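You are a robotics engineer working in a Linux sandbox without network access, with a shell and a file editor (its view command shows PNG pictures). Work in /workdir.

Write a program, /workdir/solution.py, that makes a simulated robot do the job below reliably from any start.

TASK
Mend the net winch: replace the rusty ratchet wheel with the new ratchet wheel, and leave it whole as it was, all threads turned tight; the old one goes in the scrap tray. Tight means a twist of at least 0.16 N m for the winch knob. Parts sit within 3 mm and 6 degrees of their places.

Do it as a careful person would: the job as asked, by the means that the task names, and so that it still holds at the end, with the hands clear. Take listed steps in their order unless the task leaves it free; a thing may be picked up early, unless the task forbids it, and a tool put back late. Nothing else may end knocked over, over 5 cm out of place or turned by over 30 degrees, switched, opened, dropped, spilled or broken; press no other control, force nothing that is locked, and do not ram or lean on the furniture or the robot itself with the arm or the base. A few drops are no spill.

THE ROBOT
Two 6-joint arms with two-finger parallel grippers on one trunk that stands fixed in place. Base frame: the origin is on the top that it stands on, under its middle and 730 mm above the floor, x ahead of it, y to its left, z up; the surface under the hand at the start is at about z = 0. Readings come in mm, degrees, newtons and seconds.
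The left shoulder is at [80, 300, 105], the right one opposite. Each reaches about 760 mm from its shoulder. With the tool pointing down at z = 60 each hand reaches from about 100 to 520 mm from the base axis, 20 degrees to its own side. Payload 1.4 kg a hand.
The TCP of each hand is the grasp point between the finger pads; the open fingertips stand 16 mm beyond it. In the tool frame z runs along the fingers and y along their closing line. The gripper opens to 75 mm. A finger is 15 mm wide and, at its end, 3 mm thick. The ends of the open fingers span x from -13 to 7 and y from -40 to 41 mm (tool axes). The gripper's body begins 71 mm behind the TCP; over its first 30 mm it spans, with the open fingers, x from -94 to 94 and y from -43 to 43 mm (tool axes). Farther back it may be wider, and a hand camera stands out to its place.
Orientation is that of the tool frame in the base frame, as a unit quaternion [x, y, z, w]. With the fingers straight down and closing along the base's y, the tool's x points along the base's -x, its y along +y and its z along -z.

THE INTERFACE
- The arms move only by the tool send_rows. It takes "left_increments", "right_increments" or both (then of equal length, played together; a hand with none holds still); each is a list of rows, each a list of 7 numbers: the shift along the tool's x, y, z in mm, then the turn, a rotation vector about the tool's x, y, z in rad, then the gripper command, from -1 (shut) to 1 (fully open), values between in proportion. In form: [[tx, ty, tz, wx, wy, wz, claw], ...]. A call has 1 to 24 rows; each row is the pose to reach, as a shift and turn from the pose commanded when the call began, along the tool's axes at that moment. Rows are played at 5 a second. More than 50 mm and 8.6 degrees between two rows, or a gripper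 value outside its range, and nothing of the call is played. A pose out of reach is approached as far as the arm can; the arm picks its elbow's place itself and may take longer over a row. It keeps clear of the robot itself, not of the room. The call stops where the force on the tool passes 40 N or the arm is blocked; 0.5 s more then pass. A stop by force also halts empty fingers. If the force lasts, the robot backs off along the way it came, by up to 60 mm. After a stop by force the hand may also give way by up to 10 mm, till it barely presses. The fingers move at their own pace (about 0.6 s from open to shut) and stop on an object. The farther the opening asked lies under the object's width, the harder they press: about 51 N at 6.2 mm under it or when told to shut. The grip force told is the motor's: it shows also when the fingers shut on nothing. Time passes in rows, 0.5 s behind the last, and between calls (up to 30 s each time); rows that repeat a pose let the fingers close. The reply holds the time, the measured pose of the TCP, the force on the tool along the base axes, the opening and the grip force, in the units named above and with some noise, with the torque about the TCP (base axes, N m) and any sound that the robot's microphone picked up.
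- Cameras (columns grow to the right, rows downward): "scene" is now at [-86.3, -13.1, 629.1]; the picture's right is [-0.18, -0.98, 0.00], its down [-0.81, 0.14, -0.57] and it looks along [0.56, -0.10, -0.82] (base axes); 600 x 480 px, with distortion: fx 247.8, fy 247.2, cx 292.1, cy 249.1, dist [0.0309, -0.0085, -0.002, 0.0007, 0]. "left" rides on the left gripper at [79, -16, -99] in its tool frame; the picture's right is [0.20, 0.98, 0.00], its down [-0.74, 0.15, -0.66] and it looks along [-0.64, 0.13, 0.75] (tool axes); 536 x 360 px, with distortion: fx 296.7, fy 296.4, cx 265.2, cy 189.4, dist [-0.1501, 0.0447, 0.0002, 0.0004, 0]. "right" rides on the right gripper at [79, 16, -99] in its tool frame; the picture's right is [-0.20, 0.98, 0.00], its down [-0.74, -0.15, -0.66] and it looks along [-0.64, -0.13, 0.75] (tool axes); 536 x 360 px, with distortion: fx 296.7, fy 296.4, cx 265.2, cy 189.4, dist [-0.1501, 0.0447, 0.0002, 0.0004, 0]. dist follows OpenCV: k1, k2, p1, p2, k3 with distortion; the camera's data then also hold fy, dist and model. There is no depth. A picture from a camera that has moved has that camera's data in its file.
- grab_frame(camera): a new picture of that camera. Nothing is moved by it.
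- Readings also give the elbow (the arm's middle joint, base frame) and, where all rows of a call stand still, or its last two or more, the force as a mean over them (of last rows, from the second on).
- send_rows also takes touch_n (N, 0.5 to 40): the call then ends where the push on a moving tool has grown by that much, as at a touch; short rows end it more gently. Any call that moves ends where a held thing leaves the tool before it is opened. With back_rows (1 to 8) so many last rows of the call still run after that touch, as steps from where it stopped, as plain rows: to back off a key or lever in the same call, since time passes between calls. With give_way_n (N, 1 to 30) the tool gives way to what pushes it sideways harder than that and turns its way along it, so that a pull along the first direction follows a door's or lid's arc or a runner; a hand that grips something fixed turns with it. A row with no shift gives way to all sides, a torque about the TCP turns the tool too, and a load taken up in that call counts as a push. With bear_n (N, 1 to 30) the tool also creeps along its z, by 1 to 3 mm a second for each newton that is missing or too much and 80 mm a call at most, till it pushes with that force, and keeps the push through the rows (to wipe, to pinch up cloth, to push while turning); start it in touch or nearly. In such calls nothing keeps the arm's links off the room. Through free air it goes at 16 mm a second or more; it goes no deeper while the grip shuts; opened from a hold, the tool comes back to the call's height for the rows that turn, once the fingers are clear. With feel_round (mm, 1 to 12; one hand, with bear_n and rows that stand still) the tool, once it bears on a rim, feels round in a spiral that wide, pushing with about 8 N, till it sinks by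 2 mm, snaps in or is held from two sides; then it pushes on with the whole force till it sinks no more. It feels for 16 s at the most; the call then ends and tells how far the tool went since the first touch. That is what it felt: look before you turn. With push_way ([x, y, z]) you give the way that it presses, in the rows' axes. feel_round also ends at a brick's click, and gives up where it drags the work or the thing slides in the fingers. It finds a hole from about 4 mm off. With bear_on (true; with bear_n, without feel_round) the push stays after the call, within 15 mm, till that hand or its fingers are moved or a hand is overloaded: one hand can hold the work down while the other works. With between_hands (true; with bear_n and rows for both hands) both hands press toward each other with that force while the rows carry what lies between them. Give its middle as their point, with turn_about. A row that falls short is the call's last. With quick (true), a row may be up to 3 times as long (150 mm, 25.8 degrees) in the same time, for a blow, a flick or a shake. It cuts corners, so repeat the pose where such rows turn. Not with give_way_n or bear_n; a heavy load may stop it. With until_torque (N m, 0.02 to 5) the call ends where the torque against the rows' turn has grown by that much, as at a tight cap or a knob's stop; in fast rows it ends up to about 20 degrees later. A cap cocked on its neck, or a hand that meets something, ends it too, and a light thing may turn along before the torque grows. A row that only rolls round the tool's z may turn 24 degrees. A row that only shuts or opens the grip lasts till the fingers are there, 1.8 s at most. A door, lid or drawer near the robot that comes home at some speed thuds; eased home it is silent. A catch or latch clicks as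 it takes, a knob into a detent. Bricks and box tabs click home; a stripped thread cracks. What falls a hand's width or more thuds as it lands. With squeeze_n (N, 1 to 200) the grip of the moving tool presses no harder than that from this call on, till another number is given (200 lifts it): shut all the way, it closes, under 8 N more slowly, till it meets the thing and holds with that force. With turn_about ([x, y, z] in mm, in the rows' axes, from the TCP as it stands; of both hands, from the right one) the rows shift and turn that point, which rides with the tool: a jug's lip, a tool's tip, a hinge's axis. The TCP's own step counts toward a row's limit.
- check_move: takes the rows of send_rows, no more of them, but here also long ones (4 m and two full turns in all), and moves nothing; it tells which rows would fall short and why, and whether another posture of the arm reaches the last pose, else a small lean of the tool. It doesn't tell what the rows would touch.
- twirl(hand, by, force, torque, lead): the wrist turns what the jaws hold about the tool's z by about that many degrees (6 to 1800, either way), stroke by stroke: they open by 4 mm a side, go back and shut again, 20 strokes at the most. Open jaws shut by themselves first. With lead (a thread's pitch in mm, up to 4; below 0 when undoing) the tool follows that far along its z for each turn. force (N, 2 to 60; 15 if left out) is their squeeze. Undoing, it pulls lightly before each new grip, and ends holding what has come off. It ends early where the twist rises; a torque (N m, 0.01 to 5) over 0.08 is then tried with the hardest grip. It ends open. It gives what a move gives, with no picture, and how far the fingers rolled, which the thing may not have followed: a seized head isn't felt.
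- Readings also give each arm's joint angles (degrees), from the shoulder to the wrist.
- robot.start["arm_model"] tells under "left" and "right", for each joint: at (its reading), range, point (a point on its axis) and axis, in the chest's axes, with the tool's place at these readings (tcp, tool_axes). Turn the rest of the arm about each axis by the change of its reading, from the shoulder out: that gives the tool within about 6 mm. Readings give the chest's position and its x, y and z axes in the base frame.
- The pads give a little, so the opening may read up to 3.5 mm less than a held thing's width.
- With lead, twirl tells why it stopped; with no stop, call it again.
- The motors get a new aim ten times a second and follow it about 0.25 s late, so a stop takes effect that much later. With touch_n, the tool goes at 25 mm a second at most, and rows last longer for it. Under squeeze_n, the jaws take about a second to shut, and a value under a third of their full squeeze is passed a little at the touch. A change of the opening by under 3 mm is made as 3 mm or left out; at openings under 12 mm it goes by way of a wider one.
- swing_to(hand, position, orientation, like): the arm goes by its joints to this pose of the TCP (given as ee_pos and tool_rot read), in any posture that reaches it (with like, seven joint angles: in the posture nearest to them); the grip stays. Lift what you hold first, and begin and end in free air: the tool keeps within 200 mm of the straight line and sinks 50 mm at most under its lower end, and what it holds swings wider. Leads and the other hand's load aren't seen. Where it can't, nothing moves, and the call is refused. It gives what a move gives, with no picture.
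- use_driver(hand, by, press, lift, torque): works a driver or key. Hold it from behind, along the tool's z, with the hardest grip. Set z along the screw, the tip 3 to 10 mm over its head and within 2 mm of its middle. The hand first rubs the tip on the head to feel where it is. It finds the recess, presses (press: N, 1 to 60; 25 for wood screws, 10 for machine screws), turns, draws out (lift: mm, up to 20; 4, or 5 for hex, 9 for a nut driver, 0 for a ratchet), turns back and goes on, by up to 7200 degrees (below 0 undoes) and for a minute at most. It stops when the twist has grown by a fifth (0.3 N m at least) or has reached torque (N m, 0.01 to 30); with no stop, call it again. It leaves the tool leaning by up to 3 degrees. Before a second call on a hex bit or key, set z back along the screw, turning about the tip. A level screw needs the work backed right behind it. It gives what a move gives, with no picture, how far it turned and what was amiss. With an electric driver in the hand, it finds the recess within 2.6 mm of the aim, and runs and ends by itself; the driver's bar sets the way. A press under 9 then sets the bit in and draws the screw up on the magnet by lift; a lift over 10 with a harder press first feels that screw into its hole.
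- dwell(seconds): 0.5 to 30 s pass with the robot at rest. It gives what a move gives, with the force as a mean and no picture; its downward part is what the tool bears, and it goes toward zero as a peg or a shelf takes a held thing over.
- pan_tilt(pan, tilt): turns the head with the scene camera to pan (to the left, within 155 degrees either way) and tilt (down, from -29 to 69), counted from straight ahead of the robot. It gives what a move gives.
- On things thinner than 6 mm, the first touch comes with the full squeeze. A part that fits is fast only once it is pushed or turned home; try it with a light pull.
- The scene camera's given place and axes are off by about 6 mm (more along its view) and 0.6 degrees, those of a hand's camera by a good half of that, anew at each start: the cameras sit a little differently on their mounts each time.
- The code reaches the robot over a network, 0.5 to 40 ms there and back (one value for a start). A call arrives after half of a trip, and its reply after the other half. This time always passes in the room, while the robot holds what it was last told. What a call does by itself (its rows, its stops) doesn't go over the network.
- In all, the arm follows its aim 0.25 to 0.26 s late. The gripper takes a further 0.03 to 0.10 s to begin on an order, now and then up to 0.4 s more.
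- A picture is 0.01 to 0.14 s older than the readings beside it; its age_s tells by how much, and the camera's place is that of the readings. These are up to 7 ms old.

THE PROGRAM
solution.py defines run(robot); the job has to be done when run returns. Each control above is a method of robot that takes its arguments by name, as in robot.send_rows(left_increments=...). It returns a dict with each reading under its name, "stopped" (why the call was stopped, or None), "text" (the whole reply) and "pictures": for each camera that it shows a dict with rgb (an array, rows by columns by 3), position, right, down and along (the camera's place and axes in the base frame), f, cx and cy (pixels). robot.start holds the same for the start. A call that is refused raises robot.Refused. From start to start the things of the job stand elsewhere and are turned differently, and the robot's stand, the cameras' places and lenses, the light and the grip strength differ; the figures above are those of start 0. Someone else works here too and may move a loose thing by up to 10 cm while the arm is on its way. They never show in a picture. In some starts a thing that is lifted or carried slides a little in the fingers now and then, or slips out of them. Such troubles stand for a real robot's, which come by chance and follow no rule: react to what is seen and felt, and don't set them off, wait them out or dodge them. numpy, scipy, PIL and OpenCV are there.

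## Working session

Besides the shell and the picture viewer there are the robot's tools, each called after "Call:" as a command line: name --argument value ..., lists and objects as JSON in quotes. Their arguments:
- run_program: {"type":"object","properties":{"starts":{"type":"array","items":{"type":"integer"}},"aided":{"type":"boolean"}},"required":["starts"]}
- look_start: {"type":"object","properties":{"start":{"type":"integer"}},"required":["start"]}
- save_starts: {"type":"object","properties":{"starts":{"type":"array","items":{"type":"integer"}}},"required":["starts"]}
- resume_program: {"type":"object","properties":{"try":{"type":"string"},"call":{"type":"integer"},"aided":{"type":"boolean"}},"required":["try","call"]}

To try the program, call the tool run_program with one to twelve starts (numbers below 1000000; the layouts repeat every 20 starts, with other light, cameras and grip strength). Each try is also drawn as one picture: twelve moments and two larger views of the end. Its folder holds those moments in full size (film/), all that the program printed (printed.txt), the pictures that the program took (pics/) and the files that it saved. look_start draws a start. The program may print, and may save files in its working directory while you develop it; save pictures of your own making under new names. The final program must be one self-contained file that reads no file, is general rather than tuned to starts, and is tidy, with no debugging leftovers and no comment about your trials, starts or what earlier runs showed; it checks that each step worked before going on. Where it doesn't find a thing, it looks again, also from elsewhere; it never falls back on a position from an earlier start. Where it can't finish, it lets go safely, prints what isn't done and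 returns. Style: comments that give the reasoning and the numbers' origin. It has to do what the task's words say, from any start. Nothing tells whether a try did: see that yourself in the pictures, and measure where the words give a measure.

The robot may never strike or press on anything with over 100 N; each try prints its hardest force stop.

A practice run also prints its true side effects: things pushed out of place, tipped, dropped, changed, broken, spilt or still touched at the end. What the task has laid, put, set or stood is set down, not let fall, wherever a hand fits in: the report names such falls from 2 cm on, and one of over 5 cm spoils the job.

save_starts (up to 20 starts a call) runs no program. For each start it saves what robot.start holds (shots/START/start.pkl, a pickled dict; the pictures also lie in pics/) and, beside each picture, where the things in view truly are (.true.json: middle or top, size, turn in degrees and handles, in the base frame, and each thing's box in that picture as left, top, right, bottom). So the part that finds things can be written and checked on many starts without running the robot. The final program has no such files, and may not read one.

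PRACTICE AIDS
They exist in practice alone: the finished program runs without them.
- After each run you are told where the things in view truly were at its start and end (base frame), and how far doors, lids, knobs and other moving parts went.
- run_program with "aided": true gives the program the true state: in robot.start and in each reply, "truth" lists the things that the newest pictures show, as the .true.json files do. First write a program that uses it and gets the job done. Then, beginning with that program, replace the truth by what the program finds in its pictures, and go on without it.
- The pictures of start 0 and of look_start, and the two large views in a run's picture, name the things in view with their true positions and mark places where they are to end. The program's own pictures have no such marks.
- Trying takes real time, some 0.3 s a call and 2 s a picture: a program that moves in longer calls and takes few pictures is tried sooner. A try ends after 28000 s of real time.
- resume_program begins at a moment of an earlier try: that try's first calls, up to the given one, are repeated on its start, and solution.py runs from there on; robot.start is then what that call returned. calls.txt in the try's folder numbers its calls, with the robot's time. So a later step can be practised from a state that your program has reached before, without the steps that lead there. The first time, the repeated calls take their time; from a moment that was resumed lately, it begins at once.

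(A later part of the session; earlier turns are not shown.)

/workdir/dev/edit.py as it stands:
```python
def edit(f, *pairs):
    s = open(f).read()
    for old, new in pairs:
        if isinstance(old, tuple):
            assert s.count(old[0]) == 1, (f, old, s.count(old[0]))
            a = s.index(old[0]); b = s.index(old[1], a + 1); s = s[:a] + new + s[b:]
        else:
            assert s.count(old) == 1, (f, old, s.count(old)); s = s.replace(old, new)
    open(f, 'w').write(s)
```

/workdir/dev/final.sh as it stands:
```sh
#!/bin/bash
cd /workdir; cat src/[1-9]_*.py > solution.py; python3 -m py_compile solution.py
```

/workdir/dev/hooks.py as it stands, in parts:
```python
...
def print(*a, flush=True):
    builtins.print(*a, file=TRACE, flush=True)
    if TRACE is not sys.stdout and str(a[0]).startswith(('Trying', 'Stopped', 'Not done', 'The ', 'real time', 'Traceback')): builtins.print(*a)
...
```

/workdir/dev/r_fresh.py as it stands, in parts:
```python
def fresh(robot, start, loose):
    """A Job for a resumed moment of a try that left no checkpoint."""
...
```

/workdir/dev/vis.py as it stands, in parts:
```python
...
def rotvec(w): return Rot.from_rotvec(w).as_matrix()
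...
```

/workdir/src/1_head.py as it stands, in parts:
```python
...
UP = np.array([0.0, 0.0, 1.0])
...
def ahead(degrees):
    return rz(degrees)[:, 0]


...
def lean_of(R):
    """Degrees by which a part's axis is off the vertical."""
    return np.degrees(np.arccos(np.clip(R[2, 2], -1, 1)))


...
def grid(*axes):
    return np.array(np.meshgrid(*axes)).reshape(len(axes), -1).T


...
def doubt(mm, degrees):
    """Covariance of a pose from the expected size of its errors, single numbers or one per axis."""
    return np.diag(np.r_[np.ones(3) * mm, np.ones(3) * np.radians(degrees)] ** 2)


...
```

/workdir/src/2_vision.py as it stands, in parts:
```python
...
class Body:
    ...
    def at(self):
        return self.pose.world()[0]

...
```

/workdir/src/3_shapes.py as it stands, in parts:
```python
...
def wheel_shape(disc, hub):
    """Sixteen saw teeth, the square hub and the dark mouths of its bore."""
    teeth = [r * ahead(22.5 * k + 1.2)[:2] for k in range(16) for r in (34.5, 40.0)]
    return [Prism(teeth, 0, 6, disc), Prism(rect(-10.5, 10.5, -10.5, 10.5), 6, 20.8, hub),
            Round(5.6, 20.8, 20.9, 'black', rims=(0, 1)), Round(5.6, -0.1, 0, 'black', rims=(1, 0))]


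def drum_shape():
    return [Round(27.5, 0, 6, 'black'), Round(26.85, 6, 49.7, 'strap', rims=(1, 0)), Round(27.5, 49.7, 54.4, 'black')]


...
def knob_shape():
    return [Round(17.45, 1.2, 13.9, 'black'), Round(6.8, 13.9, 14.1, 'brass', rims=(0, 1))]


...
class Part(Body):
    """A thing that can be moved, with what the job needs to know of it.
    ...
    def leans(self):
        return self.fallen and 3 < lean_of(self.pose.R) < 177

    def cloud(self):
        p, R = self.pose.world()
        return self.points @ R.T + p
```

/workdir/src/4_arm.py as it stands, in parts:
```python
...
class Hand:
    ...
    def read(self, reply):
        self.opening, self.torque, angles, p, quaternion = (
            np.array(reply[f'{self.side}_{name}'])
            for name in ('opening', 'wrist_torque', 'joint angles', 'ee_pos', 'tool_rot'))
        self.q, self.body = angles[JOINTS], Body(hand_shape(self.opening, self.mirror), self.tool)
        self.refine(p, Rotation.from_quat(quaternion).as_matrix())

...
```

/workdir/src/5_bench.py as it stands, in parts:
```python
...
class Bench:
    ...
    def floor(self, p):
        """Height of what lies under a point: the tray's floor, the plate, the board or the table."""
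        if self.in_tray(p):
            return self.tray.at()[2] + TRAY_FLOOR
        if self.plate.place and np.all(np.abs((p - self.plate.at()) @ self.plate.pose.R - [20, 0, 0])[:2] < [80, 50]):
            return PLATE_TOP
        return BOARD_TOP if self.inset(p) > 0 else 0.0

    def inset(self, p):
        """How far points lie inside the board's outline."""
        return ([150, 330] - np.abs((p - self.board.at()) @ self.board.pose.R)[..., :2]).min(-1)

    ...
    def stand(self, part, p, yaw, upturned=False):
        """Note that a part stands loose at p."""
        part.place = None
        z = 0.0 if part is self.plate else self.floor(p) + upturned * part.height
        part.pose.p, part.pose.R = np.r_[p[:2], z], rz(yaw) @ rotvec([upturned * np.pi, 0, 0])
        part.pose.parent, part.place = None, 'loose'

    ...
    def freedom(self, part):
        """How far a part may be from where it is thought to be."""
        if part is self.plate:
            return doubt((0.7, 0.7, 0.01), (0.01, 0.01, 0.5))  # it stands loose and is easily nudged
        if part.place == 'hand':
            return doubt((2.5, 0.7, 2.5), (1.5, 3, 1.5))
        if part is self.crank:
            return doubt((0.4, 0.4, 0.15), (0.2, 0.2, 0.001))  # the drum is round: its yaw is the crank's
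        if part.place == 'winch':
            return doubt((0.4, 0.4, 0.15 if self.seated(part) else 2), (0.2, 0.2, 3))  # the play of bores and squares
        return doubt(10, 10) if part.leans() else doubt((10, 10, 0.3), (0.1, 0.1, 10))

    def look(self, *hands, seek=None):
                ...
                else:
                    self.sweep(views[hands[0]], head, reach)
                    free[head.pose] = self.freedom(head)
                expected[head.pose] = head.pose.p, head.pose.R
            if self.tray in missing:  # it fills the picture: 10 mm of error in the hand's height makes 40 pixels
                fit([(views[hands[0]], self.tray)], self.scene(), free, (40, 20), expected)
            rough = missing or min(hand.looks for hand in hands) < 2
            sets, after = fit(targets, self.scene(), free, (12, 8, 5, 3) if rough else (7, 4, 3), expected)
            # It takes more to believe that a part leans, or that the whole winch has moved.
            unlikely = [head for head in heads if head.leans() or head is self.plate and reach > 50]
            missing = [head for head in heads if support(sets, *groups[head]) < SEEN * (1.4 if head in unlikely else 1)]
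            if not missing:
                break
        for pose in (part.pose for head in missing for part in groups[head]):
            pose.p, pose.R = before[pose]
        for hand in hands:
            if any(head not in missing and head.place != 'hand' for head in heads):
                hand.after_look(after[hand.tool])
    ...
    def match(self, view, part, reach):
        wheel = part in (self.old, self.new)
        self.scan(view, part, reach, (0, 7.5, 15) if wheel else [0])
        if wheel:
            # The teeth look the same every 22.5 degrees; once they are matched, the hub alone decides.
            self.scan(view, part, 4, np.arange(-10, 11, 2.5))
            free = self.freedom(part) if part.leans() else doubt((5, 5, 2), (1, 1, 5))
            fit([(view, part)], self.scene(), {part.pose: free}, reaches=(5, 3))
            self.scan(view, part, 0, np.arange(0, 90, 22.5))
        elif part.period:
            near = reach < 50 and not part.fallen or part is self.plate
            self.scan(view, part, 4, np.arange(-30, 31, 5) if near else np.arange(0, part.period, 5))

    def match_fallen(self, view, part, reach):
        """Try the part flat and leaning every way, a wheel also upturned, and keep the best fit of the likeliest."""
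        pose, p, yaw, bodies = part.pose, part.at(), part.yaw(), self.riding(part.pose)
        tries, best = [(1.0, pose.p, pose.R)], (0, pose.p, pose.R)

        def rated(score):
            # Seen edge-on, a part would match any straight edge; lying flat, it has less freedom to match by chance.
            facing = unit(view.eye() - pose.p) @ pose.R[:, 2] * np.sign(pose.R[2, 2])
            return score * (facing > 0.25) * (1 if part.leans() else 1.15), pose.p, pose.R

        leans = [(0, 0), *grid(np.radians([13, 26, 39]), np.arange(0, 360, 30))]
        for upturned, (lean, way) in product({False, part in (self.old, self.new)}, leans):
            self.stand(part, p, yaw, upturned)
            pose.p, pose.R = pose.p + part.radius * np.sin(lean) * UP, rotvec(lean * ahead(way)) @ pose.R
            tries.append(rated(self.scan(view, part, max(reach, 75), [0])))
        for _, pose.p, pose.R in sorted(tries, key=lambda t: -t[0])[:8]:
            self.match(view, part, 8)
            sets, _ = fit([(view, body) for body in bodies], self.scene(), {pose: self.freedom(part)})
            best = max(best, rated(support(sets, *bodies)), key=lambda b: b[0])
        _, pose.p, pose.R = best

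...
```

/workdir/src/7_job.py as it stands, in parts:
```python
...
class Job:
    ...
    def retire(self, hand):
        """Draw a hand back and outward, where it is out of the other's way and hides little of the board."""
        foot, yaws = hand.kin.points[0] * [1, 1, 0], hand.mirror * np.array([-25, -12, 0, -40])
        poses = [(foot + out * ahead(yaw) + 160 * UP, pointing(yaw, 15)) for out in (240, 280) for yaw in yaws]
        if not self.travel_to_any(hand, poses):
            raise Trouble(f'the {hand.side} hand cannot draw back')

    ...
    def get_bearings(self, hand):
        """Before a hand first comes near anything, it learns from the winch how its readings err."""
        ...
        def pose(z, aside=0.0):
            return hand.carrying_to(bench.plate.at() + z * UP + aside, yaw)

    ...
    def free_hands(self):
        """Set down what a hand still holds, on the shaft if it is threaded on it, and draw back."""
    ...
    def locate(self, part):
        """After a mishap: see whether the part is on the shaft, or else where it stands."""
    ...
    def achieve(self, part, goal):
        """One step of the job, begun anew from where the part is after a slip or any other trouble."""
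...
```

View /tmp/m328.png

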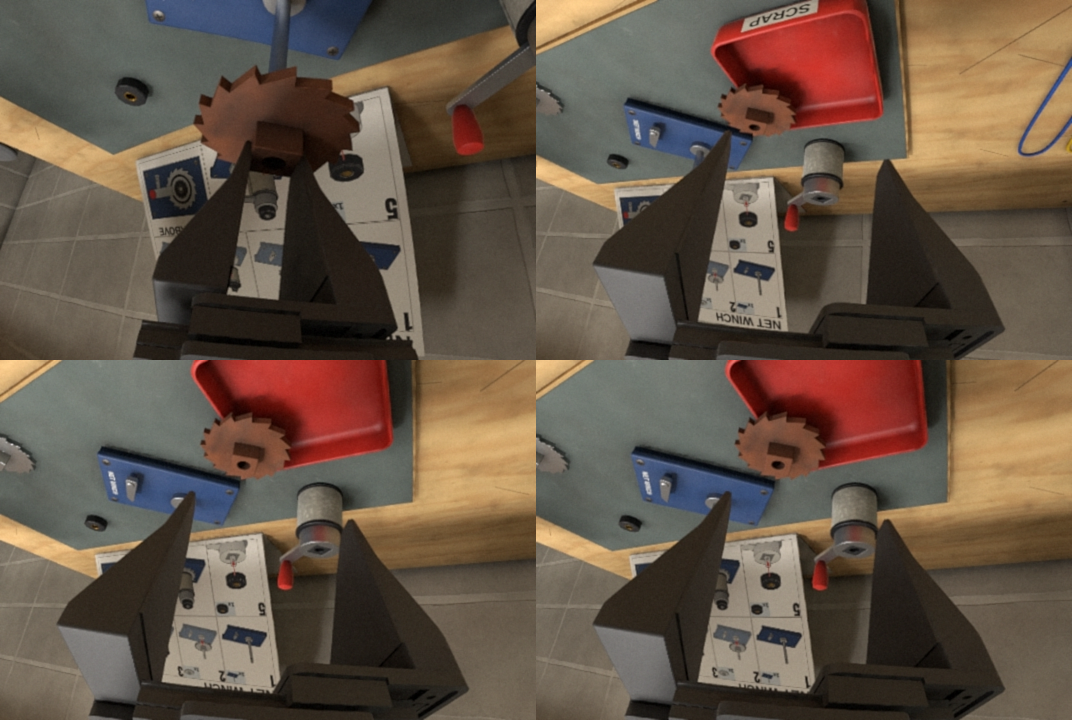

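```bash
cd /workdir && cat src/3_shapes.py src/6_plan.py; grep -n "leans()" src/*.py | cut -c1-60
```

```text
# ---------------------------------------------------------------- the things of the job

# All sizes were measured by fitting these shapes to pictures from several sides.
BOARD_TOP, PLATE_TOP, TRAY_FLOOR = 11.0, 26.4, 4.0
SHOULDER, SHAFT_TOP = 115.0, 131.0  # the shaft is threaded between these heights
TIP = np.array([0.5, 0.0, 16.0])  # between the fingertips, in the tool frame
WRIST = np.array([-44.0, 0.0, -166.0])  # where the axes of the last two joints meet


def rect(x0, x1, y0, y1):
    return [(x0, y0), (x1, y0), (x1, y1), (x0, y1)]


def plate_shape():
    """Origin under the shaft, x towards the pawl: plate, feet, screws, pawl and shaft."""
    pawl = [(52.5, -35.4), (65.5, -36.4), (66.7, 1.4), (59.5, 12.8)]
    return [Prism(rect(-60, 100, -50, 50), 21, PLATE_TOP, 'blue', fillet=1.5, rims=(0, 1)),
            *[Prism(rect(-58, 98, y - 6, y + 6), BOARD_TOP, 21, 'blue', weight=0) for y in (-42, 42)],
            *[Round(4.7, PLATE_TOP, 27.3, 'screw', (x, y), rims=(0, 1)) for x in (-50, 90) for y in (-40, 40)],
            Prism(pawl, 40.5, 40.8, 'bright', weight=0.5, rims=(0, 1)),
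            Round(5.0, PLATE_TOP, SHAFT_TOP, 'steel')]


def tray_shape():
    corners = [rz(90 * k) @ ((half - 11) * np.array([1, 1, 0]) + 11 * ahead(a)) + z * UP
               for half, z in ((61.2, 0), (62.5, 28)) for k in range(4) for a in (0, 30, 60, 90)]
    return [Hull(corners, 'red', hollow=True)]


def wheel_shape(disc, hub):
    """Sixteen saw teeth, the square hub and the dark mouths of its bore."""
    teeth = [r * ahead(22.5 * k + 1.2)[:2] for k in range(16) for r in (34.5, 40.0)]
    return [Prism(teeth, 0, 6, disc), Prism(rect(-10.5, 10.5, -10.5, 10.5), 6, 20.8, hub),
            Round(5.6, 20.8, 20.9, 'black', rims=(0, 1)), Round(5.6, -0.1, 0, 'black', rims=(1, 0))]


def drum_shape():
    return [Round(27.5, 0, 6, 'black'), Round(26.85, 6, 49.7, 'strap', rims=(1, 0)), Round(27.5, 49.7, 54.4, 'black')]


def crank_shape():
    arm = [(20, -9), *[(83.5, 0) + 9 * ahead(a)[:2] for a in range(-90, 91, 30)], (20, 9)]
    return [Round(22.9, 0, 20, 'steel'), Prism(arm, 0, 4.6, 'steel'),
            Round(5.5, 4.6, 29.4, 'red', (83.5, 0), 10.6, rims=(1, 0)),
            Round(10.6, 29.4, 41.4, 'red', (83.5, 0), 9.05, rims=(0, 1))]


def knob_shape():
    return [Round(17.45, 1.2, 13.9, 'black'), Round(6.8, 13.9, 14.1, 'brass', rims=(0, 1))]


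# Sections of the two finger wedges: tool z, then x of the near and far side, y of the inner and outer.
FINGERS = (((16.0, 7.0, -5.0, -0.6, 2.9), (-8.6, 7.1, -25.9, 0.9, 7.0),
            (-52.3, 7.4, -62.9, 3.5, 25.4), (-61, 7.4, -70.3, 4.0, 25.8)),
           ((16.8, 5.9, -6.5, 0.1, 3.4), (-5.7, 5.6, -24.6, 0.4, 7.0),
            (-46.9, 4.9, -57.9, 1.0, 24.0), (-61, 4.7, -69.2, 1.2, 24.7)))


def hand_shape(opening, mirror):
    """Body and motor, which only hide things, and the fingers; the left hand mirrors the right."""
    solids = [Prism(rect(-94, 12, -50, 50), -85, -61, 'finger', weight=0),
              Round(36, -190, -85, 'finger', WRIST[:2], weight=0)]
    for sections, way in zip(FINGERS, (mirror, -mirror)):
        rings = [[(x, way * (opening / 2 + y), z) for x in (near, far) for y in (inner, outer)]
                 for z, near, far, inner, outer in sections]
        solids += [Hull(rings[0] + rings[1], 'finger'), Hull(rings[1] + rings[2] + rings[3], 'finger')]
    return solids


def hand_balls(opening, mirror):
    """Balls (x, y, z, radius) that wrap the fingers, the body, the motor and the camera."""
    finger = [(0, 1, 11, 8), (-7, 3, -5, 16), (-18, 7, -28, 25),
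              (-10, 12, -58, 24), (-42, 12, -52, 26), (-72, 12, -60, 28)]
    return np.array([*[(x, side * (opening / 2 + y), z, r) for side in (-1, 1) for x, y, z, r in finger],
                     *grid((-72, -15), (-22, 22), [-80], [32]),
                     (-44, 0, -125, 38), (-44, 0, -175, 40), (86, 16 * mirror, -104, 30)])


class Part(Body):
    """A thing that can be moved, with what the job needs to know of it.

    seat: height of its foot on the shaft.   bore: height of its bore's mouth above its foot.
    width: across the grip.   low: height of the fingers' lowest corner above its foot.
    depth: how far above the fingertips the pads should bear.   tilts: of the tool, best first.
    period: the turn after which it looks the same, 0 if it is round.
    weight, centre: what the arm has to carry, and where; measured from the arm's sag.
    """

    def __init__(self, name, solids, radius, period, seat=0.0, bore=0.0, width=0.0, low=0.0, depth=0.0, tilts=(),
                 weight=0.0, centre=(0, 0, 0)):
        super().__init__(solids, Pose(), name)
        self.radius, self.period, self.seat, self.bore = radius, period, seat, bore
        self.width, self.low, self.depth, self.tilts = width, low, depth, tilts
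        self.weight, self.centre = weight, np.array(centre, float)
        self.place = None  # None while not found, else 'winch', 'hand' or 'loose'
        self.fallen = False  # till it is taken up again, a part that fell may lean on something or lie upturned
        # Points on its edges as seen from above, for keeping clear of it.
        self.points = np.vstack([e[0] for s in solids for e in s.edges(np.array([1.0, 2.0, 5000.0]), 14)])
        self.height = self.points[:, 2].max()

    def upturned(self):
        return self.place == 'loose' and self.pose.R[2, 2] < 0

    def leans(self):
        return self.fallen and 3 < lean_of(self.pose.R) < 177

    def cloud(self):
        p, R = self.pose.world()
        return self.points @ R.T + p


# ---------------------------------------------------------------- choosing grips, places and ways

FREE_AT = 124.0  # height of the knob's foot where its thread ends; above that it only rests on the shaft
CLEAR = SHAFT_TOP + 12  # a part whose foot is this high is off the shaft, for all errors of the arm


class Room:
    """The free space of one hand as things stand. Every point of a thing counts as the top of a column."""

    def __init__(self, bench, hand, ignore=(), alone=False):
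        self.hand, self.board = hand, bench.board
        carried, other = bench.riding(hand.tool), bench.other(hand)
        bases = [h.kin.points[0] * [1, 1, 0] + 35 * ahead(a) + 130 * UP for h in bench.hands for a in range(0, 360, 20)]
        self.tops = np.vstack([part.cloud() for part in bench.known() if part not in (*carried, *ignore)] + bases)
        self.arm = None if alone else other.balls(other.q)
        self.load = np.zeros((0, 4))
        for part in carried:
            p, R = part.pose.world()
            foot = np.vstack([part.points[::2] * [1, 1, 0], 0 * UP]) @ R.T + p
            self.load = np.vstack([self.load, np.c_[(foot - hand.tool.p) @ hand.tool.R, np.full(len(foot), 3.0)]])

    def clearance(self, q):
        centres, radii = self.hand.balls(q, self.load)
        z = centres[:, 2]
        gap = np.hypot(cdist(centres[:, :2], self.tops[:, :2]), np.maximum(z[:, None] - self.tops[:, 2], 0)).min(1)
        # The leaflet leans back from 30 mm behind the board. The board's height is sure, so it gets 12 mm credit.
        behind = ((centres - self.board.at()) @ self.board.pose.R)[:, 0]
        wall = 650 - np.abs(centres - self.board.at())[:, 1]  # a wall may be that near beside the board's middle
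        gap = np.minimum.reduce([gap, 180 + z / 4 - behind, wall, z - BOARD_TOP + 12])
        if self.arm:
            gap = np.minimum(gap, (cdist(centres, self.arm[0]) - self.arm[1]).min(1) - 10)
        return (gap - radii).min()

    def admits(self, tip, R, gap=4.0, margin=5.0):
        """Whether a pose is in reach and that far from everything."""
        q = self.hand.solve(tip, R, margin=margin)
        return q is not None and self.clearance(q) >= gap

    def detours(self, q):
        """That posture, and others above, behind and beside it, turned towards an easy one if need be."""
        hand = self.hand
        p, R, _ = hand.true_pose(q)
        tip, found = p + R @ TIP, [q]
        bearing = hand.bearing(tip)
        # Heading straight out is easiest on the joints; only an empty hand may change its tilt.
        easy = rz(wrap(bearing + 90 - heading(R[:, 1]))) @ R if hand.load else pointing(bearing, 42)
        steps = (40, 0), (90, 0), (145, 0), (15, 70), (50, 70), (110, 70), (30, 140), (-60, 90)
        vias = [tip + up * UP - back * ahead(bearing) for up, back in steps] + [tip - 60 * R[:, 2]]
        for via in vias + [tip + 10 * UP + 130 * ahead(bearing + side) for side in (-90, 90)]:
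            if via[2] < 240 and hand.distance(via) > 130:
                postures = (hand.solve(via, R @ rotvec(share * logrot(R.T @ easy)), q) for share in (0, 0.3, 0.6, 1))
                found += islice((posture for posture in postures if posture is not None), 1)
        return found

    def rows_between(self, a, b):
        """Rows that the step between two postures takes, at 200 mm and 38 degrees a second."""
        mm, degrees = self.hand.kin.step(a, b)
        return max(mm / 40, degrees / 7.5, np.abs(b - a).max() / 14)

    def way_to(self, goal, onward=()):
        """The shortest joint path by such detours that keeps 20 mm from everything, less near its ends; or None.

        The robot must also allow the postures that are to follow.
        """
        hand, start = self.hand, self.hand.q
        ends = [(hand.kin.forward(q)[0], self.clearance(q)) for q in (start, goal)]

        def free(q):
            p = hand.kin.forward(q)[0]
            return self.clearance(q) >= min(20, *[gap - 3 + 0.1 * np.linalg.norm(p - end) for end, gap in ends])

        lasts = self.detours(goal)
        routes = [(start, a, b, goal) for a in self.detours(start) for b in lasts]
        timed = [([self.rows_between(a, b) for a, b in zip(route, route[1:])], route) for route in routes]
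        refusals = 0
        for rows, route in sorted(timed, key=lambda t: sum(t[0])):
            fine = [q for n, a, b in zip(rows, route, route[1:]) if n > 1e-6
                    for q in np.linspace(a, b, 2 * int(n + 1) + 1)[1:]]  # two postures a row
            if refusals < 6 and all(map(free, fine)):
                if hand.allows([*fine[1::2], goal], onward):
                    return fine[1::2] or [goal]
                refusals += 1
        return None


class Grip:
    """A way to hold a part: the hand, the tool's heading from the part's yaw, the tool's tilt, and the
    height that the arm must have to spare above the shaft, in case the part slides down in the fingers."""

    def __init__(self, hand, part, offset, tilt, spare=6.0):
        self.hand, self.part, self.offset, self.tilt, self.spare = hand, part, offset, tilt, spare
        # From this far back the fingertips are above the part, wherever someone may have pushed it.
        self.standoff = 110 if part.place == 'loose' and part.weight > 3 else 65 if part.period else 40

    def pose(self, foot, yaw, back=0.0):
        """Fingertip place and tool axes for the part standing there, or so far back along the fingers."""
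        t, R = np.radians(self.tilt), pointing(yaw + self.offset, self.tilt)
        height = self.part.low + 6.5 * abs(np.sin(t))  # the fingertips are 13 mm wide
        return foot + height * UP + self.part.depth * np.tan(t) * ahead(yaw + self.offset) - back * R[:, 2], R

    def on_part(self, back=0.0):
        """The same for the part just as it stands or leans."""
        (p, axes), (tip, R) = self.part.pose.world(), self.pose(0 * UP, 0, back)
        return p + axes @ tip, axes @ R

    def natural(self, p):
        """The part's yaw at which the tool heads straight away from its shoulder."""
        return self.hand.bearing(p) - self.offset

    def reaches(self, p):
        return self.hand.solve(*self.pose(p, self.natural(p))) is not None

    def yaw_on_top(self, shaft, yaw):
        """The yaw nearest to the seat's at which the arm can hold the part above the shaft, or None."""
        if self.hand.solve(*self.pose(shaft + (self.part.seat + 25) * UP, yaw), margin=5) is not None:
            for share in (0, 0.35, 0.7, 1):
                top = yaw + share * wrap(self.natural(shaft) - yaw)
                if self.hand.solve(*self.pose(shaft + (CLEAR + self.spare) * UP, top)) is not None:
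                    return top
        return None

    def swing(self, room, shaft):
        """For the knob: how far the hand can turn it to either side of its natural yaw; 0 if under 65 degrees."""
        for half in (100, 90, 80, 72, 65):
            if all(room.admits(*self.pose(shaft + (FREE_AT + 1) * UP, self.natural(shaft) + side * half), margin=3)
                   for side in (-1, 1)):
                return half
        return 0


class Pinch(Grip):
    """A hold on the faces of an upturned wheel, whose disc is wider than the jaws. The tool leans sideways, so that
    one fingertip slides along the ground under the rim; the sign of the tilt tells which."""

    def pose(self, foot, yaw, back=0.0):
        """Astride the rim, with the wide open jaws just clear of the ground."""
        R = pointing(yaw + self.offset, abs(self.tilt)) @ rz(90 * np.sign(self.tilt))
        return foot + 30 * UP - 26 * ahead(yaw + self.offset) - back * R[:, 2], R

    def on_part(self, back=0.0):
        (p, axes), (tip, R) = self.part.pose.world(), self.pose(-self.part.height * UP, 0, back)
        axes = axes * [1, -1, -1]
        return p + axes @ tip, axes @ R


class Planner:
    def __init__(self, bench):
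        self.bench = bench
        self.setbacks = []  # the grips that have failed at the present step: others get their turn

    def at_winch(self, hand):
        """The room for work on the winch: the grips are made to pass its parts, and the other hand makes way."""
        return Room(self.bench, hand, self.bench.riding(self.bench.plate.pose), alone=True)

    def stroke(self, grip):
        """Half the turn of a stroke on the knob; a grip that just had its 65 degrees surely has 55."""
        return max(grip.swing(self.at_winch(grip.hand), self.bench.plate.at()), 55)

    def seat_yaws(self, grip):
        """The part's yaw in its seat and above the shaft, if that grip can put it on or take it off; or None."""
        part, plate, room = grip.part, self.bench.plate, self.at_winch(grip.hand)
        shaft, natural = plate.at(), grip.natural(plate.at())
        if not part.period:
            yaws = [natural] * bool(grip.swing(room, shaft))
        elif part.place == 'winch':
            yaws = [part.yaw()]
        else:
            yaws = sorted(plate.yaw() + np.arange(0, 360, part.period), key=lambda yaw: abs(wrap(yaw - natural)))[:2]
        for yaw in yaws:
            top = grip.yaw_on_top(shaft, yaw)
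            backs = 0, grip.standoff if part.place == 'winch' else 40
            if top is not None and all(room.admits(*grip.pose(shaft + part.seat * UP, yaw, back), margin=3)
                                       for back in backs):
                return yaw, top
        return None

    def grips(self, part, goal):
        """The grips that can take the part from where it is to the winch, the tray or aside; the easiest first."""
        bench, foot, options = self.bench, part.at(), []
        end = (bench.tray if goal == 'tray' else bench.plate).at()
        # Only to shift it, a flat part may be taken more steeply: close to the shoulder, or behind the winch.
        shifting = 'winch' not in (part.place, goal) and part is not bench.drum
        kind, period, tilts = Grip, part.period, (*part.tilts, 10, 0, -12, -24) if shifting else part.tilts
        if part.upturned():
            kind, period, tilts, goal = Pinch, 0, (45, -45), 'aside'
        for hand in bench.hands:
            straight, far = hand.bearing(foot) - part.yaw(), hand.distance(foot) + hand.distance(end)
            # Wheels by the flats of the hub; the drum with the crank pointing out between the fingers.
            offsets = {90: np.arange(0, 360, 90), 360: np.arange(-36, 37, 12), 0: straight + np.arange(-105, 106, 15)}
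            for offset in offsets[period]:
                for rank, tilt in enumerate(tilts):
                    cost = abs(wrap(offset - straight)) / 40 + rank / 2 + far / 100
                    cost += period == 360 and abs(offset) > 30
                    cost += sum(2 + 4 * ((g.offset, g.tilt) == (offset, tilt)) for g in self.setbacks if g.hand is hand)
                    if abs(wrap(offset - straight)) < 115:
                        options.append((cost, kind(hand, part, offset, tilt, spare=20)))
                        options.append((cost + 1.5, kind(hand, part, offset, tilt)))
        # The balls round the hand are some 5 mm too big: in the last resort that slack is used.
        for gap, (_, grip) in product((4, -2) if goal != 'winch' else (4,), sorted(options, key=lambda o: o[0])):
            hand = grip.hand
            if 'winch' in (part.place, goal) and self.seat_yaws(grip) is None:
                continue
            if goal == 'tray' and not grip.reaches(end + 60 * UP):
                continue
            room, (tip, R) = Room(bench, hand, bench.riding(part.pose), alone=True), grip.on_part()
            poses = *map(grip.on_part, np.linspace(grip.standoff, 0, 3)), (tip + 30 * UP, R)
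            if part.place == 'winch' or all(room.admits(*pose, gap) for pose in poses):
                yield grip

    def stands(self, grip, places):
        """Those of the places, each with a yaw, at which the hand can set its load down, let go and come back."""
        hand, room, empty = grip.hand, *(Room(self.bench, grip.hand, alone=True) for _ in range(2))
        empty.load = empty.load[:0]
        options = [(k + turn ** 2 / 150, k, turn) for k in range(len(places)) for turn in range(-90, 91, 30)]
        for _, k, turn in sorted(options):
            yaw = grip.natural(places[k]) + turn
            tip, R = hand.carrying_to(places[k], yaw)
            if (all(room.admits(tip + up * UP, R, gap=7) for up in (0, 45))
                    and all(empty.admits(tip - back * R[:, 2], R, gap=7) for back in (0, 60))):
                yield places[k], yaw

    def free_places(self, grip):
        """Places on the board for a part, best first: far from all else, and out of the hands' ways to the winch."""
        bench, shaft = self.bench, self.bench.plate.at()
        places = square(320, 20) @ bench.board.pose.R.T + bench.board.at() + BOARD_TOP * UP
        places = places[bench.inset(places) > grip.part.radius + 12]
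        gap = cdist(places[:, :2], Room(bench, grip.hand).tops[:, :2]).min(1) - grip.part.radius
        ways = [(hand, shaft) for hand in bench.hands] + [(bench.hands[0], bench.tray.at())]
        lanes = np.vstack([np.linspace(hand.kin.points[0], p, 25) for hand, p in ways])
        lane = cdist(places[:, :2], lanes[:, :2]).min(1)
        cost = (apart(places, grip.part.at()) + 2 * np.abs(grip.hand.distance(places) - 350)
                + 4 * np.maximum(90 - gap, 0) + 4 * np.maximum(140 - lane, 0))
        if grip.part is bench.knob:
            cost += 4 * np.maximum(150 - apart(places, shaft + [100, -15, 0]), 0)  # behind the winch no hand fits in
            if bench.old.place == 'winch':
                cost += 3 * np.maximum(places[:, 1] - shaft[1], 0)  # the left side is kept for the drum
        free = (places[k] for k in np.argsort(cost) if gap[k] > 30 and not bench.in_tray(places[k]))
        return list(islice((p for p in free if grip.reaches(p + 60 * UP)), 40))


src/5_bench.py:222:        return doubt(10, 10) if part.lean
src/5_bench.py:270:            unlikely = [head for head in 
src/5_bench.py:290:        if not part.leans():
src/5_bench.py:302:            free = self.freedom(part) if 
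src/5_bench.py:317:            return score * (facing > 0.25
```

```bash
cd /workdir && cat dev/r_fresh.py dev/r_316.py dev/build.sh dev/replay.py
```

```text
def fresh(robot, start, loose):
    """A Job for a resumed moment of a try that left no checkpoint."""
    now, robot.start = robot.start, pickle.load(open('/workdir/shots/%d/start.pkl' % start, 'rb'))
    job = Job(robot); b = job.bench; pic = robot.start['pictures']['scene']
    b.overview = lambda: View(pic, camera_pose(pic)); b.survey(); del b.overview
    for h in b.hands: h.read(now); h.claw = claw_for(h.opening); h.anchor()
    for name, (x, y, yaw) in loose.items(): b.stand(getattr(b, name), np.array([x, y, 0.]), yaw)
    return job
def main(robot):
    job = fresh(robot, 316, dict(knob=(411, -182, 0), drum=(441, 59, -55), old=(291, -5, 0))); b = job.bench; b.old.fallen = True
    job.free_hands(); job.get_bearings(b.hands[0]); job.locate(b.old); job.achieve(b.old, 'tray')
    for h in b.hands: job.retire(h)
#!/bin/bash
cd /workdir; (cat src/[1-9]_*.py; echo; echo "run_job = run"; cat dev/hooks.py dev/full.py "$@") > solution.py; python3 -m py_compile solution.py
# replay.py RUN script.py : runs the present code against the recorded replies of a run (in /tmp/replay)
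import sys, os, glob, pickle, cv2
rundir, script = os.path.abspath(sys.argv[1]), os.path.abspath(sys.argv[2])
log = pickle.load(open(rundir + '/log.pkl', 'rb'))
def unpack(r):
    r = dict(r); r['pictures'] = {c: {**p, 'rgb': cv2.imdecode(p['rgb'], 1)} for c, p in r.get('pictures', {}).items()}
    return r
class Played:
    class Refused(Exception): pass
    start = unpack(log[0][3])
    def __getattr__(s, name):
        def call(**kw):
            rest = [e for e in log if e[0] > SPY.n]
            if name == 'check_move' and (not rest or rest[0][1] != name): SPY.n -= 1; return {'text': 'every row is in reach'}
            while rest and rest[0][1] == 'check_move' and name != 'check_move': SPY.n += 1; rest.pop(0)
            if not rest or rest[0][1] != name: print('REPLAY ENDS at', SPY.n, name); os._exit(0)
            return unpack(rest[0][3])
        return call
WD = os.environ.get('WD', '/tmp/replay'); os.makedirs(WD, exist_ok=True); [os.remove(f) for f in glob.glob(WD + '/*')]; os.chdir(WD)
for f in sorted(glob.glob(os.environ.get('SRC', '/workdir/src') + '/[1-9]_*.py')): exec(compile(open(f).read(), f, 'exec'))
run_job = run
for f in ('/workdir/dev/hooks.py', '/workdir/dev/full.py', script): exec(compile(open(f).read(), f, 'exec'))
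run(Played())
```

```bash
cd /workdir && python3 - <<'E'
exec(open('dev/edit.py').read())
edit('src/3_shapes.py',
("""    def leans(self):
        return self.fallen and 3 < lean_of(self.pose.R) < 177

""", ""),
("a part that fell may lean on something or lie upturned", "a part that fell may be propped up or lie upturned"))
edit('src/5_bench.py',
('''    def inset(self, p):
''', '''    def propped(self, part):
        """Whether a fallen part leans on something or lies on top of it."""
        return part.fallen and (3 < lean_of(part.pose.R) < 177 or part.cloud()[:, 2].min() > self.floor(part.at()) + 8)

    def inset(self, p):
'''),
("return doubt(10, 10) if part.leans() else", "return doubt(10, 10) if self.propped(part) else"),
("""            # It takes more to believe that a part leans, or that the whole winch has moved.
            unlikely = [head for head in heads if head.leans() or""", """            # It takes more to believe that a part is propped up, or that the whole winch has moved.
            unlikely = [head for head in heads if self.propped(head) or"""),
("        if not part.leans():\n", "        if not self.propped(part):\n"),
("self.freedom(part) if part.leans() else", "self.freedom(part) if self.propped(part) else"),
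("(1 if part.leans() else 1.15)", "(1 if self.propped(part) else 1.15)"),
("""        leans = [(0, 0), *grid(np.radians([13, 26, 39]), np.arange(0, 360, 30))]
        for upturned, (lean, way) in product({False, part in (self.old, self.new)}, leans):
            self.stand(part, p, yaw, upturned)
            pose.p, pose.R = pose.p + part.radius * np.sin(lean) * UP, rotvec(lean * ahead(way)) @ pose.R
""", """        flat = grid([0], [0], [0, 14, 26])  # on the ground, on the knob, or across a corner of the tray's rim
        leaning = grid(np.radians([13, 26, 39]), np.arange(0, 360, 30), [0])
        for upturned, (lean, way, up) in product({False, part in (self.old, self.new)}, [*flat, *leaning]):
            self.stand(part, p, yaw, upturned)
            pose.p, pose.R = pose.p + (up + part.radius * np.sin(lean)) * UP, rotvec(lean * ahead(way)) @ pose.R
"""))
E
grep -n "leans()" src/*.py dev/*.py | cut -c1-100; awk 'length > 120' src/*.py
python3 - <<'E'
import glob
for f in sorted(glob.glob('/workdir/src/[1-9]_*.py')): exec(open(f).read())
for n,s in (('wheel',wheel_shape('rust','rust')),('drum',drum_shape()),('knob',knob_shape())):
    p=Part(n,s,40,90); print(n,p.points[:,2].min(),p.points[:,2].max())
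E
```

```text
wheel -0.1 20.9
drum 0.0 54.4
knob 1.2 14.1
```

Call:
save_starts --starts '[328]'

```text
shots/328: start.pkl, pics/000_scene.true.json, pics/000_right.true.json, pics/000_left.true.json
```

```bash
cd /workdir && cat > dev/r_328.py <<'E'
def main(robot):
    job = fresh(robot, 328, dict(knob=(397, -216, 0), drum=(441, 144, -47), old=(288, 170, 0))); b = job.bench; b.old.fallen = True
    job.free_hands(); job.get_bearings(b.hands[0]); job.locate(b.old); job.achieve(b.old, 'tray')
    for h in b.hands: job.retire(h)
E
dev/build.sh dev/r_fresh.py dev/r_328.py
```

```text
(no output)
```

Call:
resume_program --try "041_start328" --call 85 --aided true

```text
start 328: the program ran to its end; ended at 231 s after 33 calls; force stops 0; side effects: none; picture: runs/043_start328/film.png
truly, at the start (base frame, mm): winch plate middle [363.0, -26.0, 71.0], turned -133.0 degrees; new ratchet wheel middle [228.0, -185.0, 21.0], turned 13.0 degrees; strap drum middle [377.0, -11.0, 77.0], turned -133.0 degrees; winch crank middle [353.0, -37.0, 117.0], turned -133.0 degrees; winch knob middle [377.0, -11.0, 122.0], turned -133.0 degrees; rusty ratchet wheel middle [377.0, -11.0, 45.0], turned -133.0 degrees; winch scrap top [288.0, 170.0, 15.0], turned -90.0 degrees; blue lead middle [383.0, 420.0, 3.0]; scrap tray middle [288.0, 170.0, 25.0], turned -90.0 degrees; yellow lead middle [383.0, 480.0, 3.0]; winch leaflet middle [621.0, -185.0, 133.0], turned -90.0 degrees; winch repair board middle [338.0, -75.0, 5.0], turned -90.0 degrees; red lead middle [383.0, 540.0, 3.0]; yellow plug middle [213.0, 496.0, 7.0], turned 90.0 degrees; red plug middle [213.0, 524.0, 7.0], turned 90.0 degrees; red plug middle [213.0, 556.0, 7.0], turned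 90.0 degrees
truly, at the end (base frame, mm): winch plate middle [364.0, -26.0, 71.0], turned -133.0 degrees; new ratchet wheel middle [228.0, -185.0, 21.0], turned 13.0 degrees; strap drum middle [441.0, 144.0, 47.0], turned -47.0 degrees; winch crank middle [465.0, 118.0, 87.0], turned -47.0 degrees; winch knob middle [397.0, -216.0, 18.0], turned -107.0 degrees; rusty ratchet wheel middle [287.0, 172.0, 25.0], turned -119.0 degrees; winch scrap top [288.0, 170.0, 15.0], turned -90.0 degrees; blue plug middle [213.0, 404.0, 7.0], turned 90.0 degrees; blue plug middle [213.0, 436.0, 7.0], turned 90.0 degrees; yellow plug middle [213.0, 464.0, 7.0], turned 90.0 degrees; yellow plug middle [213.0, 496.0, 7.0], turned 90.0 degrees; blue lead middle [383.0, 420.0, 3.0]; red plug middle [213.0, 524.0, 7.0], turned 90.0 degrees; yellow lead middle [383.0, 480.0, 3.0]; red plug middle [213.0, 556.0, 7.0], turned 90.0 degrees; red lead middle [383.0, 540.0, 3.0]
real time 105 s, cpu 46 s, calls 33
```

```bash
cd /workdir && cut -c1-220 runs/043_start328/trace.txt | head -70
```

```text
[  0   0s]  SPOT True winch (378.1 -11.4 0.0)/-132.5/0.0 T-est (-0.6 0.1 0.0)/-0/0
[  0   0s]  SPOT True scrap (288.9 171.9 11.0)/-0.0/0.0 T-est (-0.9 -1.9 0.0)/0/0
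[  0   0s]  SPOT True new w (227.1 -186.5 11.0)/12.4/0.0 T-est (0.9 1.5 -0.4)/1/0
[  2 166s]  free_hands
[  2 166s]   let_go right
[  3 167s]    . release r tip (277.2 -393.9 157.0) aim-q (0.0 0.0 0.0 0.0 0.0 0.0) F (0 0 -0) T (-0.01 -0.01 -0.02) o 74.7 
[  4 168s]    . move r tip (268.1 -389.5 199.7) aim-q (-0.6 0.6 -1.0 0.8 -0.1 -0.8) F (-4 2 -4) T (-0.03 -0.06 -0.02) o 74.7 
[  4 168s]  get_bearings left
[  4 168s]   watch left (378.1 -11.4 0.0) 150
[  4 168s]    travel left (271.0 93.6 150.0) .
[  6 170s]     . travel l tip (268.4 93.6 148.5) aim-q (-0.1 1.0 -1.3 0.9 -0.7 -0.7) F (-2 2 -3) T (-0.05 -0.04 0.00) o 75.0 
[  7 170s]   LOOK l d(-0.1 10.6 -3.3) r(2.6 2.4 -0.5) winch:0.51 cpu 0.3
[  7 170s]           winch (378.1 -11.4 -0.0)/-132.5/0.0 T-est (-0.6 0.1 0.0)/-0/0
[  7 170s]  locate rusty wheel
[  7 170s]   watcher (288.0 170.0 15.0) 90
[  7 170s]    retire right
[  7 170s]     travel right (277.8 -401.4 160.0) .
[  9 171s]      . travel r tip (277.7 -401.1 160.3) aim-q (-0.3 -1.1 1.1 -1.2 0.7 -0.4) F (4 0 3) T (0.10 0.01 -0.05) o 74.7 
[  9 171s]    watch left (288.0 170.0 15.0) 90
[  9 171s]     travel left (209.8 214.6 150.0) .
[ 11 173s]      . travel l tip (209.2 215.1 151.9) aim-q (-0.4 0.2 0.6 0.8 0.4 0.4) F (-0 -0 2) T (-0.02 -0.02 -0.05) o 75.0 
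[ 12 173s]   LOOK l d(0.0 -0.3 -0.3) r(-0.1 -0.1 -0.0) rusty:0.40 cpu 8.6
[ 12 173s]           rusty (315.0 115.7 38.1)/33.6/0.7 T-est (-4.0 -3.6 0.5)/21/0
CHECKPOINT 012_achieve call 12
[ 12 173s]  achieve rusty wheel tray
[ 12 173s]   carry rusty wheel tray
[ 12 173s]    take rusty wheel tray
[ 12 173s]     approach rusty wheel tray
[ 12 173s]      reach_for rusty wheel tray
[ 12 173s]       retire right
[ 12 173s]       get_bearings left
[ 12 173s]       travel left (299.9 137.0 108.6) . [[(304.1 131.0 94.1),.],[(308.3 125.0 79.6),.],[(312.5 119.0 65.0),.]]
[ 14 183s]        . travel l tip (301.2 140.6 105.3) aim-q (0.0 0.4 -1.0 -0.9 -1.2 -1.1) F (-3 2 -2) T (0.10 0.05 0.08) o 75.0 
[ 15 183s]      LOOK l d(0.4 0.0 0.2) r(-0.1 0.1 0.0) winch:0.55 rusty:0.45 cpu 9.4
[ 15 183s]              winch (378.0 -11.5 -0.0)/-132.6/0.0 T-est (-0.5 0.2 0.0)/-0/0
[ 15 183s]              rusty (310.8 111.8 39.1)/55.6/0.4 T-est (0.3 0.2 -0.5)/-1/0
[ 15 183s]      reach_for rusty wheel tray
[ 15 183s]       retire right
[ 15 183s]       get_bearings left
[ 15 183s]       travel left (288.6 126.4 109.4) . [[(294.8 122.3 95.0),.],[(300.9 118.2 80.5),.],[(307.1 114.2 66.0),.]]
[ 17 194s]        . travel l tip (288.0 124.9 108.2) aim-q (0.1 -0.7 0.6 -0.7 0.8 1.1) F (2 -0 1) T (0.03 0.08 -0.07) o 75.0 
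[ 18 194s]      LOOK l d(-0.7 -0.5 -0.6) r(-0.1 0.2 -0.3) winch:0.61 rusty:0.48 cpu 10.1
[ 18 194s]              winch (378.2 -11.3 0.0)/-132.5/0.0 T-est (-0.7 0.1 0.0)/-1/0
[ 18 194s]              rusty (311.1 111.8 38.9)/55.5/0.2 T-est (-0.0 0.2 -0.3)/-0/0
[ 19 205s]     . move l tip (298.7 118.3 81.9) aim-q (-0.5 0.4 0.7 -1.1 0.5 0.4) F (-1 0 2) T (0.00 0.07 -0.07) o 75.0 
[ 20 205s]     LOOK l d(-0.2 -1.1 0.3) r(-0.0 -0.0 -0.2) winch:0.64 rusty:0.45 cpu 11.7
[ 20 205s]             winch (378.3 -11.0 -0.0)/-132.4/0.0 T-est (-0.8 -0.2 -0.0)/-1/0
[ 20 205s]             rusty (310.8 112.1 39.2)/55.3/0.1 T-est (0.2 -0.1 -0.6)/-0/0
[ 21 218s]     . move l tip (313.8 110.5 52.2) aim-q (-0.3 0.6 0.7 -0.9 -0.8 -0.7) F (-1 -2 4) T (0.06 0.05 0.08) o 75.0 
[ 22 219s]     . shut l tip (314.1 109.7 52.1) aim-q (-0.3 0.7 0.5 -0.5 -0.6 -0.7) F (0 -0 4) T (0.03 0.17 0.10) o 21.7 
[ 23 221s]    . move l tip (313.5 110.2 73.5) aim-q (0.1 -1.5 -1.5 -0.1 0.5 0.7) F (1 0 -6) T (-0.03 -0.02 -0.07) o 21.7 rusty (310.0 112.7 60.7)/55.2/0.7 T-est (-0.1 1.4 -2.1)/-0/1
CHECKPOINT 023_set_down call 23
[ 23 221s]    set_down Grip(left rusty wheel off 270 tilt 27) tray
[ 23 221s]     put_in_tray Grip(left rusty wheel off 270 tilt 27)
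[ 23 221s]      bring_over Grip(left rusty wheel off 270 tilt 27) [(288.9 171.9 15.0)] 45
[ 23 221s]       travel left (292.6 169.9 72.9) . onward=[[(292.6 169.9 27.9),.]]
[ 25 222s]        . travel l tip (291.9 171.7 73.3) aim-q (-0.2 -1.1 0.4 -0.7 -0.9 -0.6) F (3 -2 0) T (0.00 -0.10 0.08) o 21.7 rusty (288.2 173.8 60.5)/60.8/0.4 T-est (-0.3 0.2 -1.9)/0/1
[ 26 222s]      LOOK l d(-0.6 0.4 0.2) r(0.2 0.0 0.1) winch:0.57 rusty:0.47 scrap:0.60 cpu 0.3
[ 26 222s]              winch (378.2 -11.2 0.0)/-132.3/0.0 T-est (-0.8 -0.1 -0.0)/-1/0
[ 26 222s]              rusty (287.0 174.5 61.1)/60.7/1.1 T-est (0.9 -0.4 -2.5)/0/1
[ 26 222s]              scrap (287.0 170.9 10.9)/0.0/0.0 T-est (1.0 -0.9 0.1)/-0/0
[ 27 223s]      . move l tip (289.9 168.8 59.5) aim-q (0.3 -1.1 0.4 -2.3 -0.5 0.5) F (3 -1 0) T (0.09 0.01 -0.01) o 21.7 rusty (285.6 171.0 46.9)/60.9/0.4 T-est (1.3 1.0 -2.3)/0/0
[ 28 225s]      . move l tip (289.6 169.6 29.0) aim-q (0.2 0.8 0.8 -3.3 0.6 -0.7) F (-1 2 5) T (0.12 0.29 -0.01) o 21.7 rusty (285.4 171.8 16.4)/60.7/0.1 T-est (1.6 0.2 -1.8)/0/0
[ 28 225s]     let_go left
[ 29 226s]      . release l tip (289.8 169.7 29.3) aim-q (0.1 -0.1 -0.1 -0.5 0.0 -0.1) F (0 -1 -1) T (0.01 0.02 0.07) o 75.0 
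[ 30 228s]      . move l tip (268.5 182.4 84.7) aim-q (0.3 -0.6 -0.8 0.9 0.4 0.5) F (0 0 -3) T (-0.04 -0.09 -0.06) o 75.0 
[ 31 228s]     LOOK l d(0.2 -0.6 -0.2) r(-0.2 -0.0 -0.1) winch:0.56 rusty:0.45 cpu 0.6
[ 31 228s]             winch (378.1 -11.1 0.0)/-132.3/0.0 T-est (-0.7 -0.1 -0.0)/-1/0
[ 31 228s]             rusty (287.9 171.0 15.0)/60.7/0.0 T-est (-0.9 1.0 -0.4)/0/0
[ 31 228s]  retire left
```

```bash
cd /workdir && dev/final.sh && cp solution.py old/solution_044.py && grep -n -i "trial\|earlier\|debug\|todo\|start [0-9]" solution.py; python3 -m pyflakes solution.py 2>&1 | head; awk 'length > 120' solution.py | wc -l; grep -n "" runs/041_start325/calls.txt | grep swing_to
```

```text
python3.13: No module named pyflakes
0
123:123 203.4 s swing_to
```

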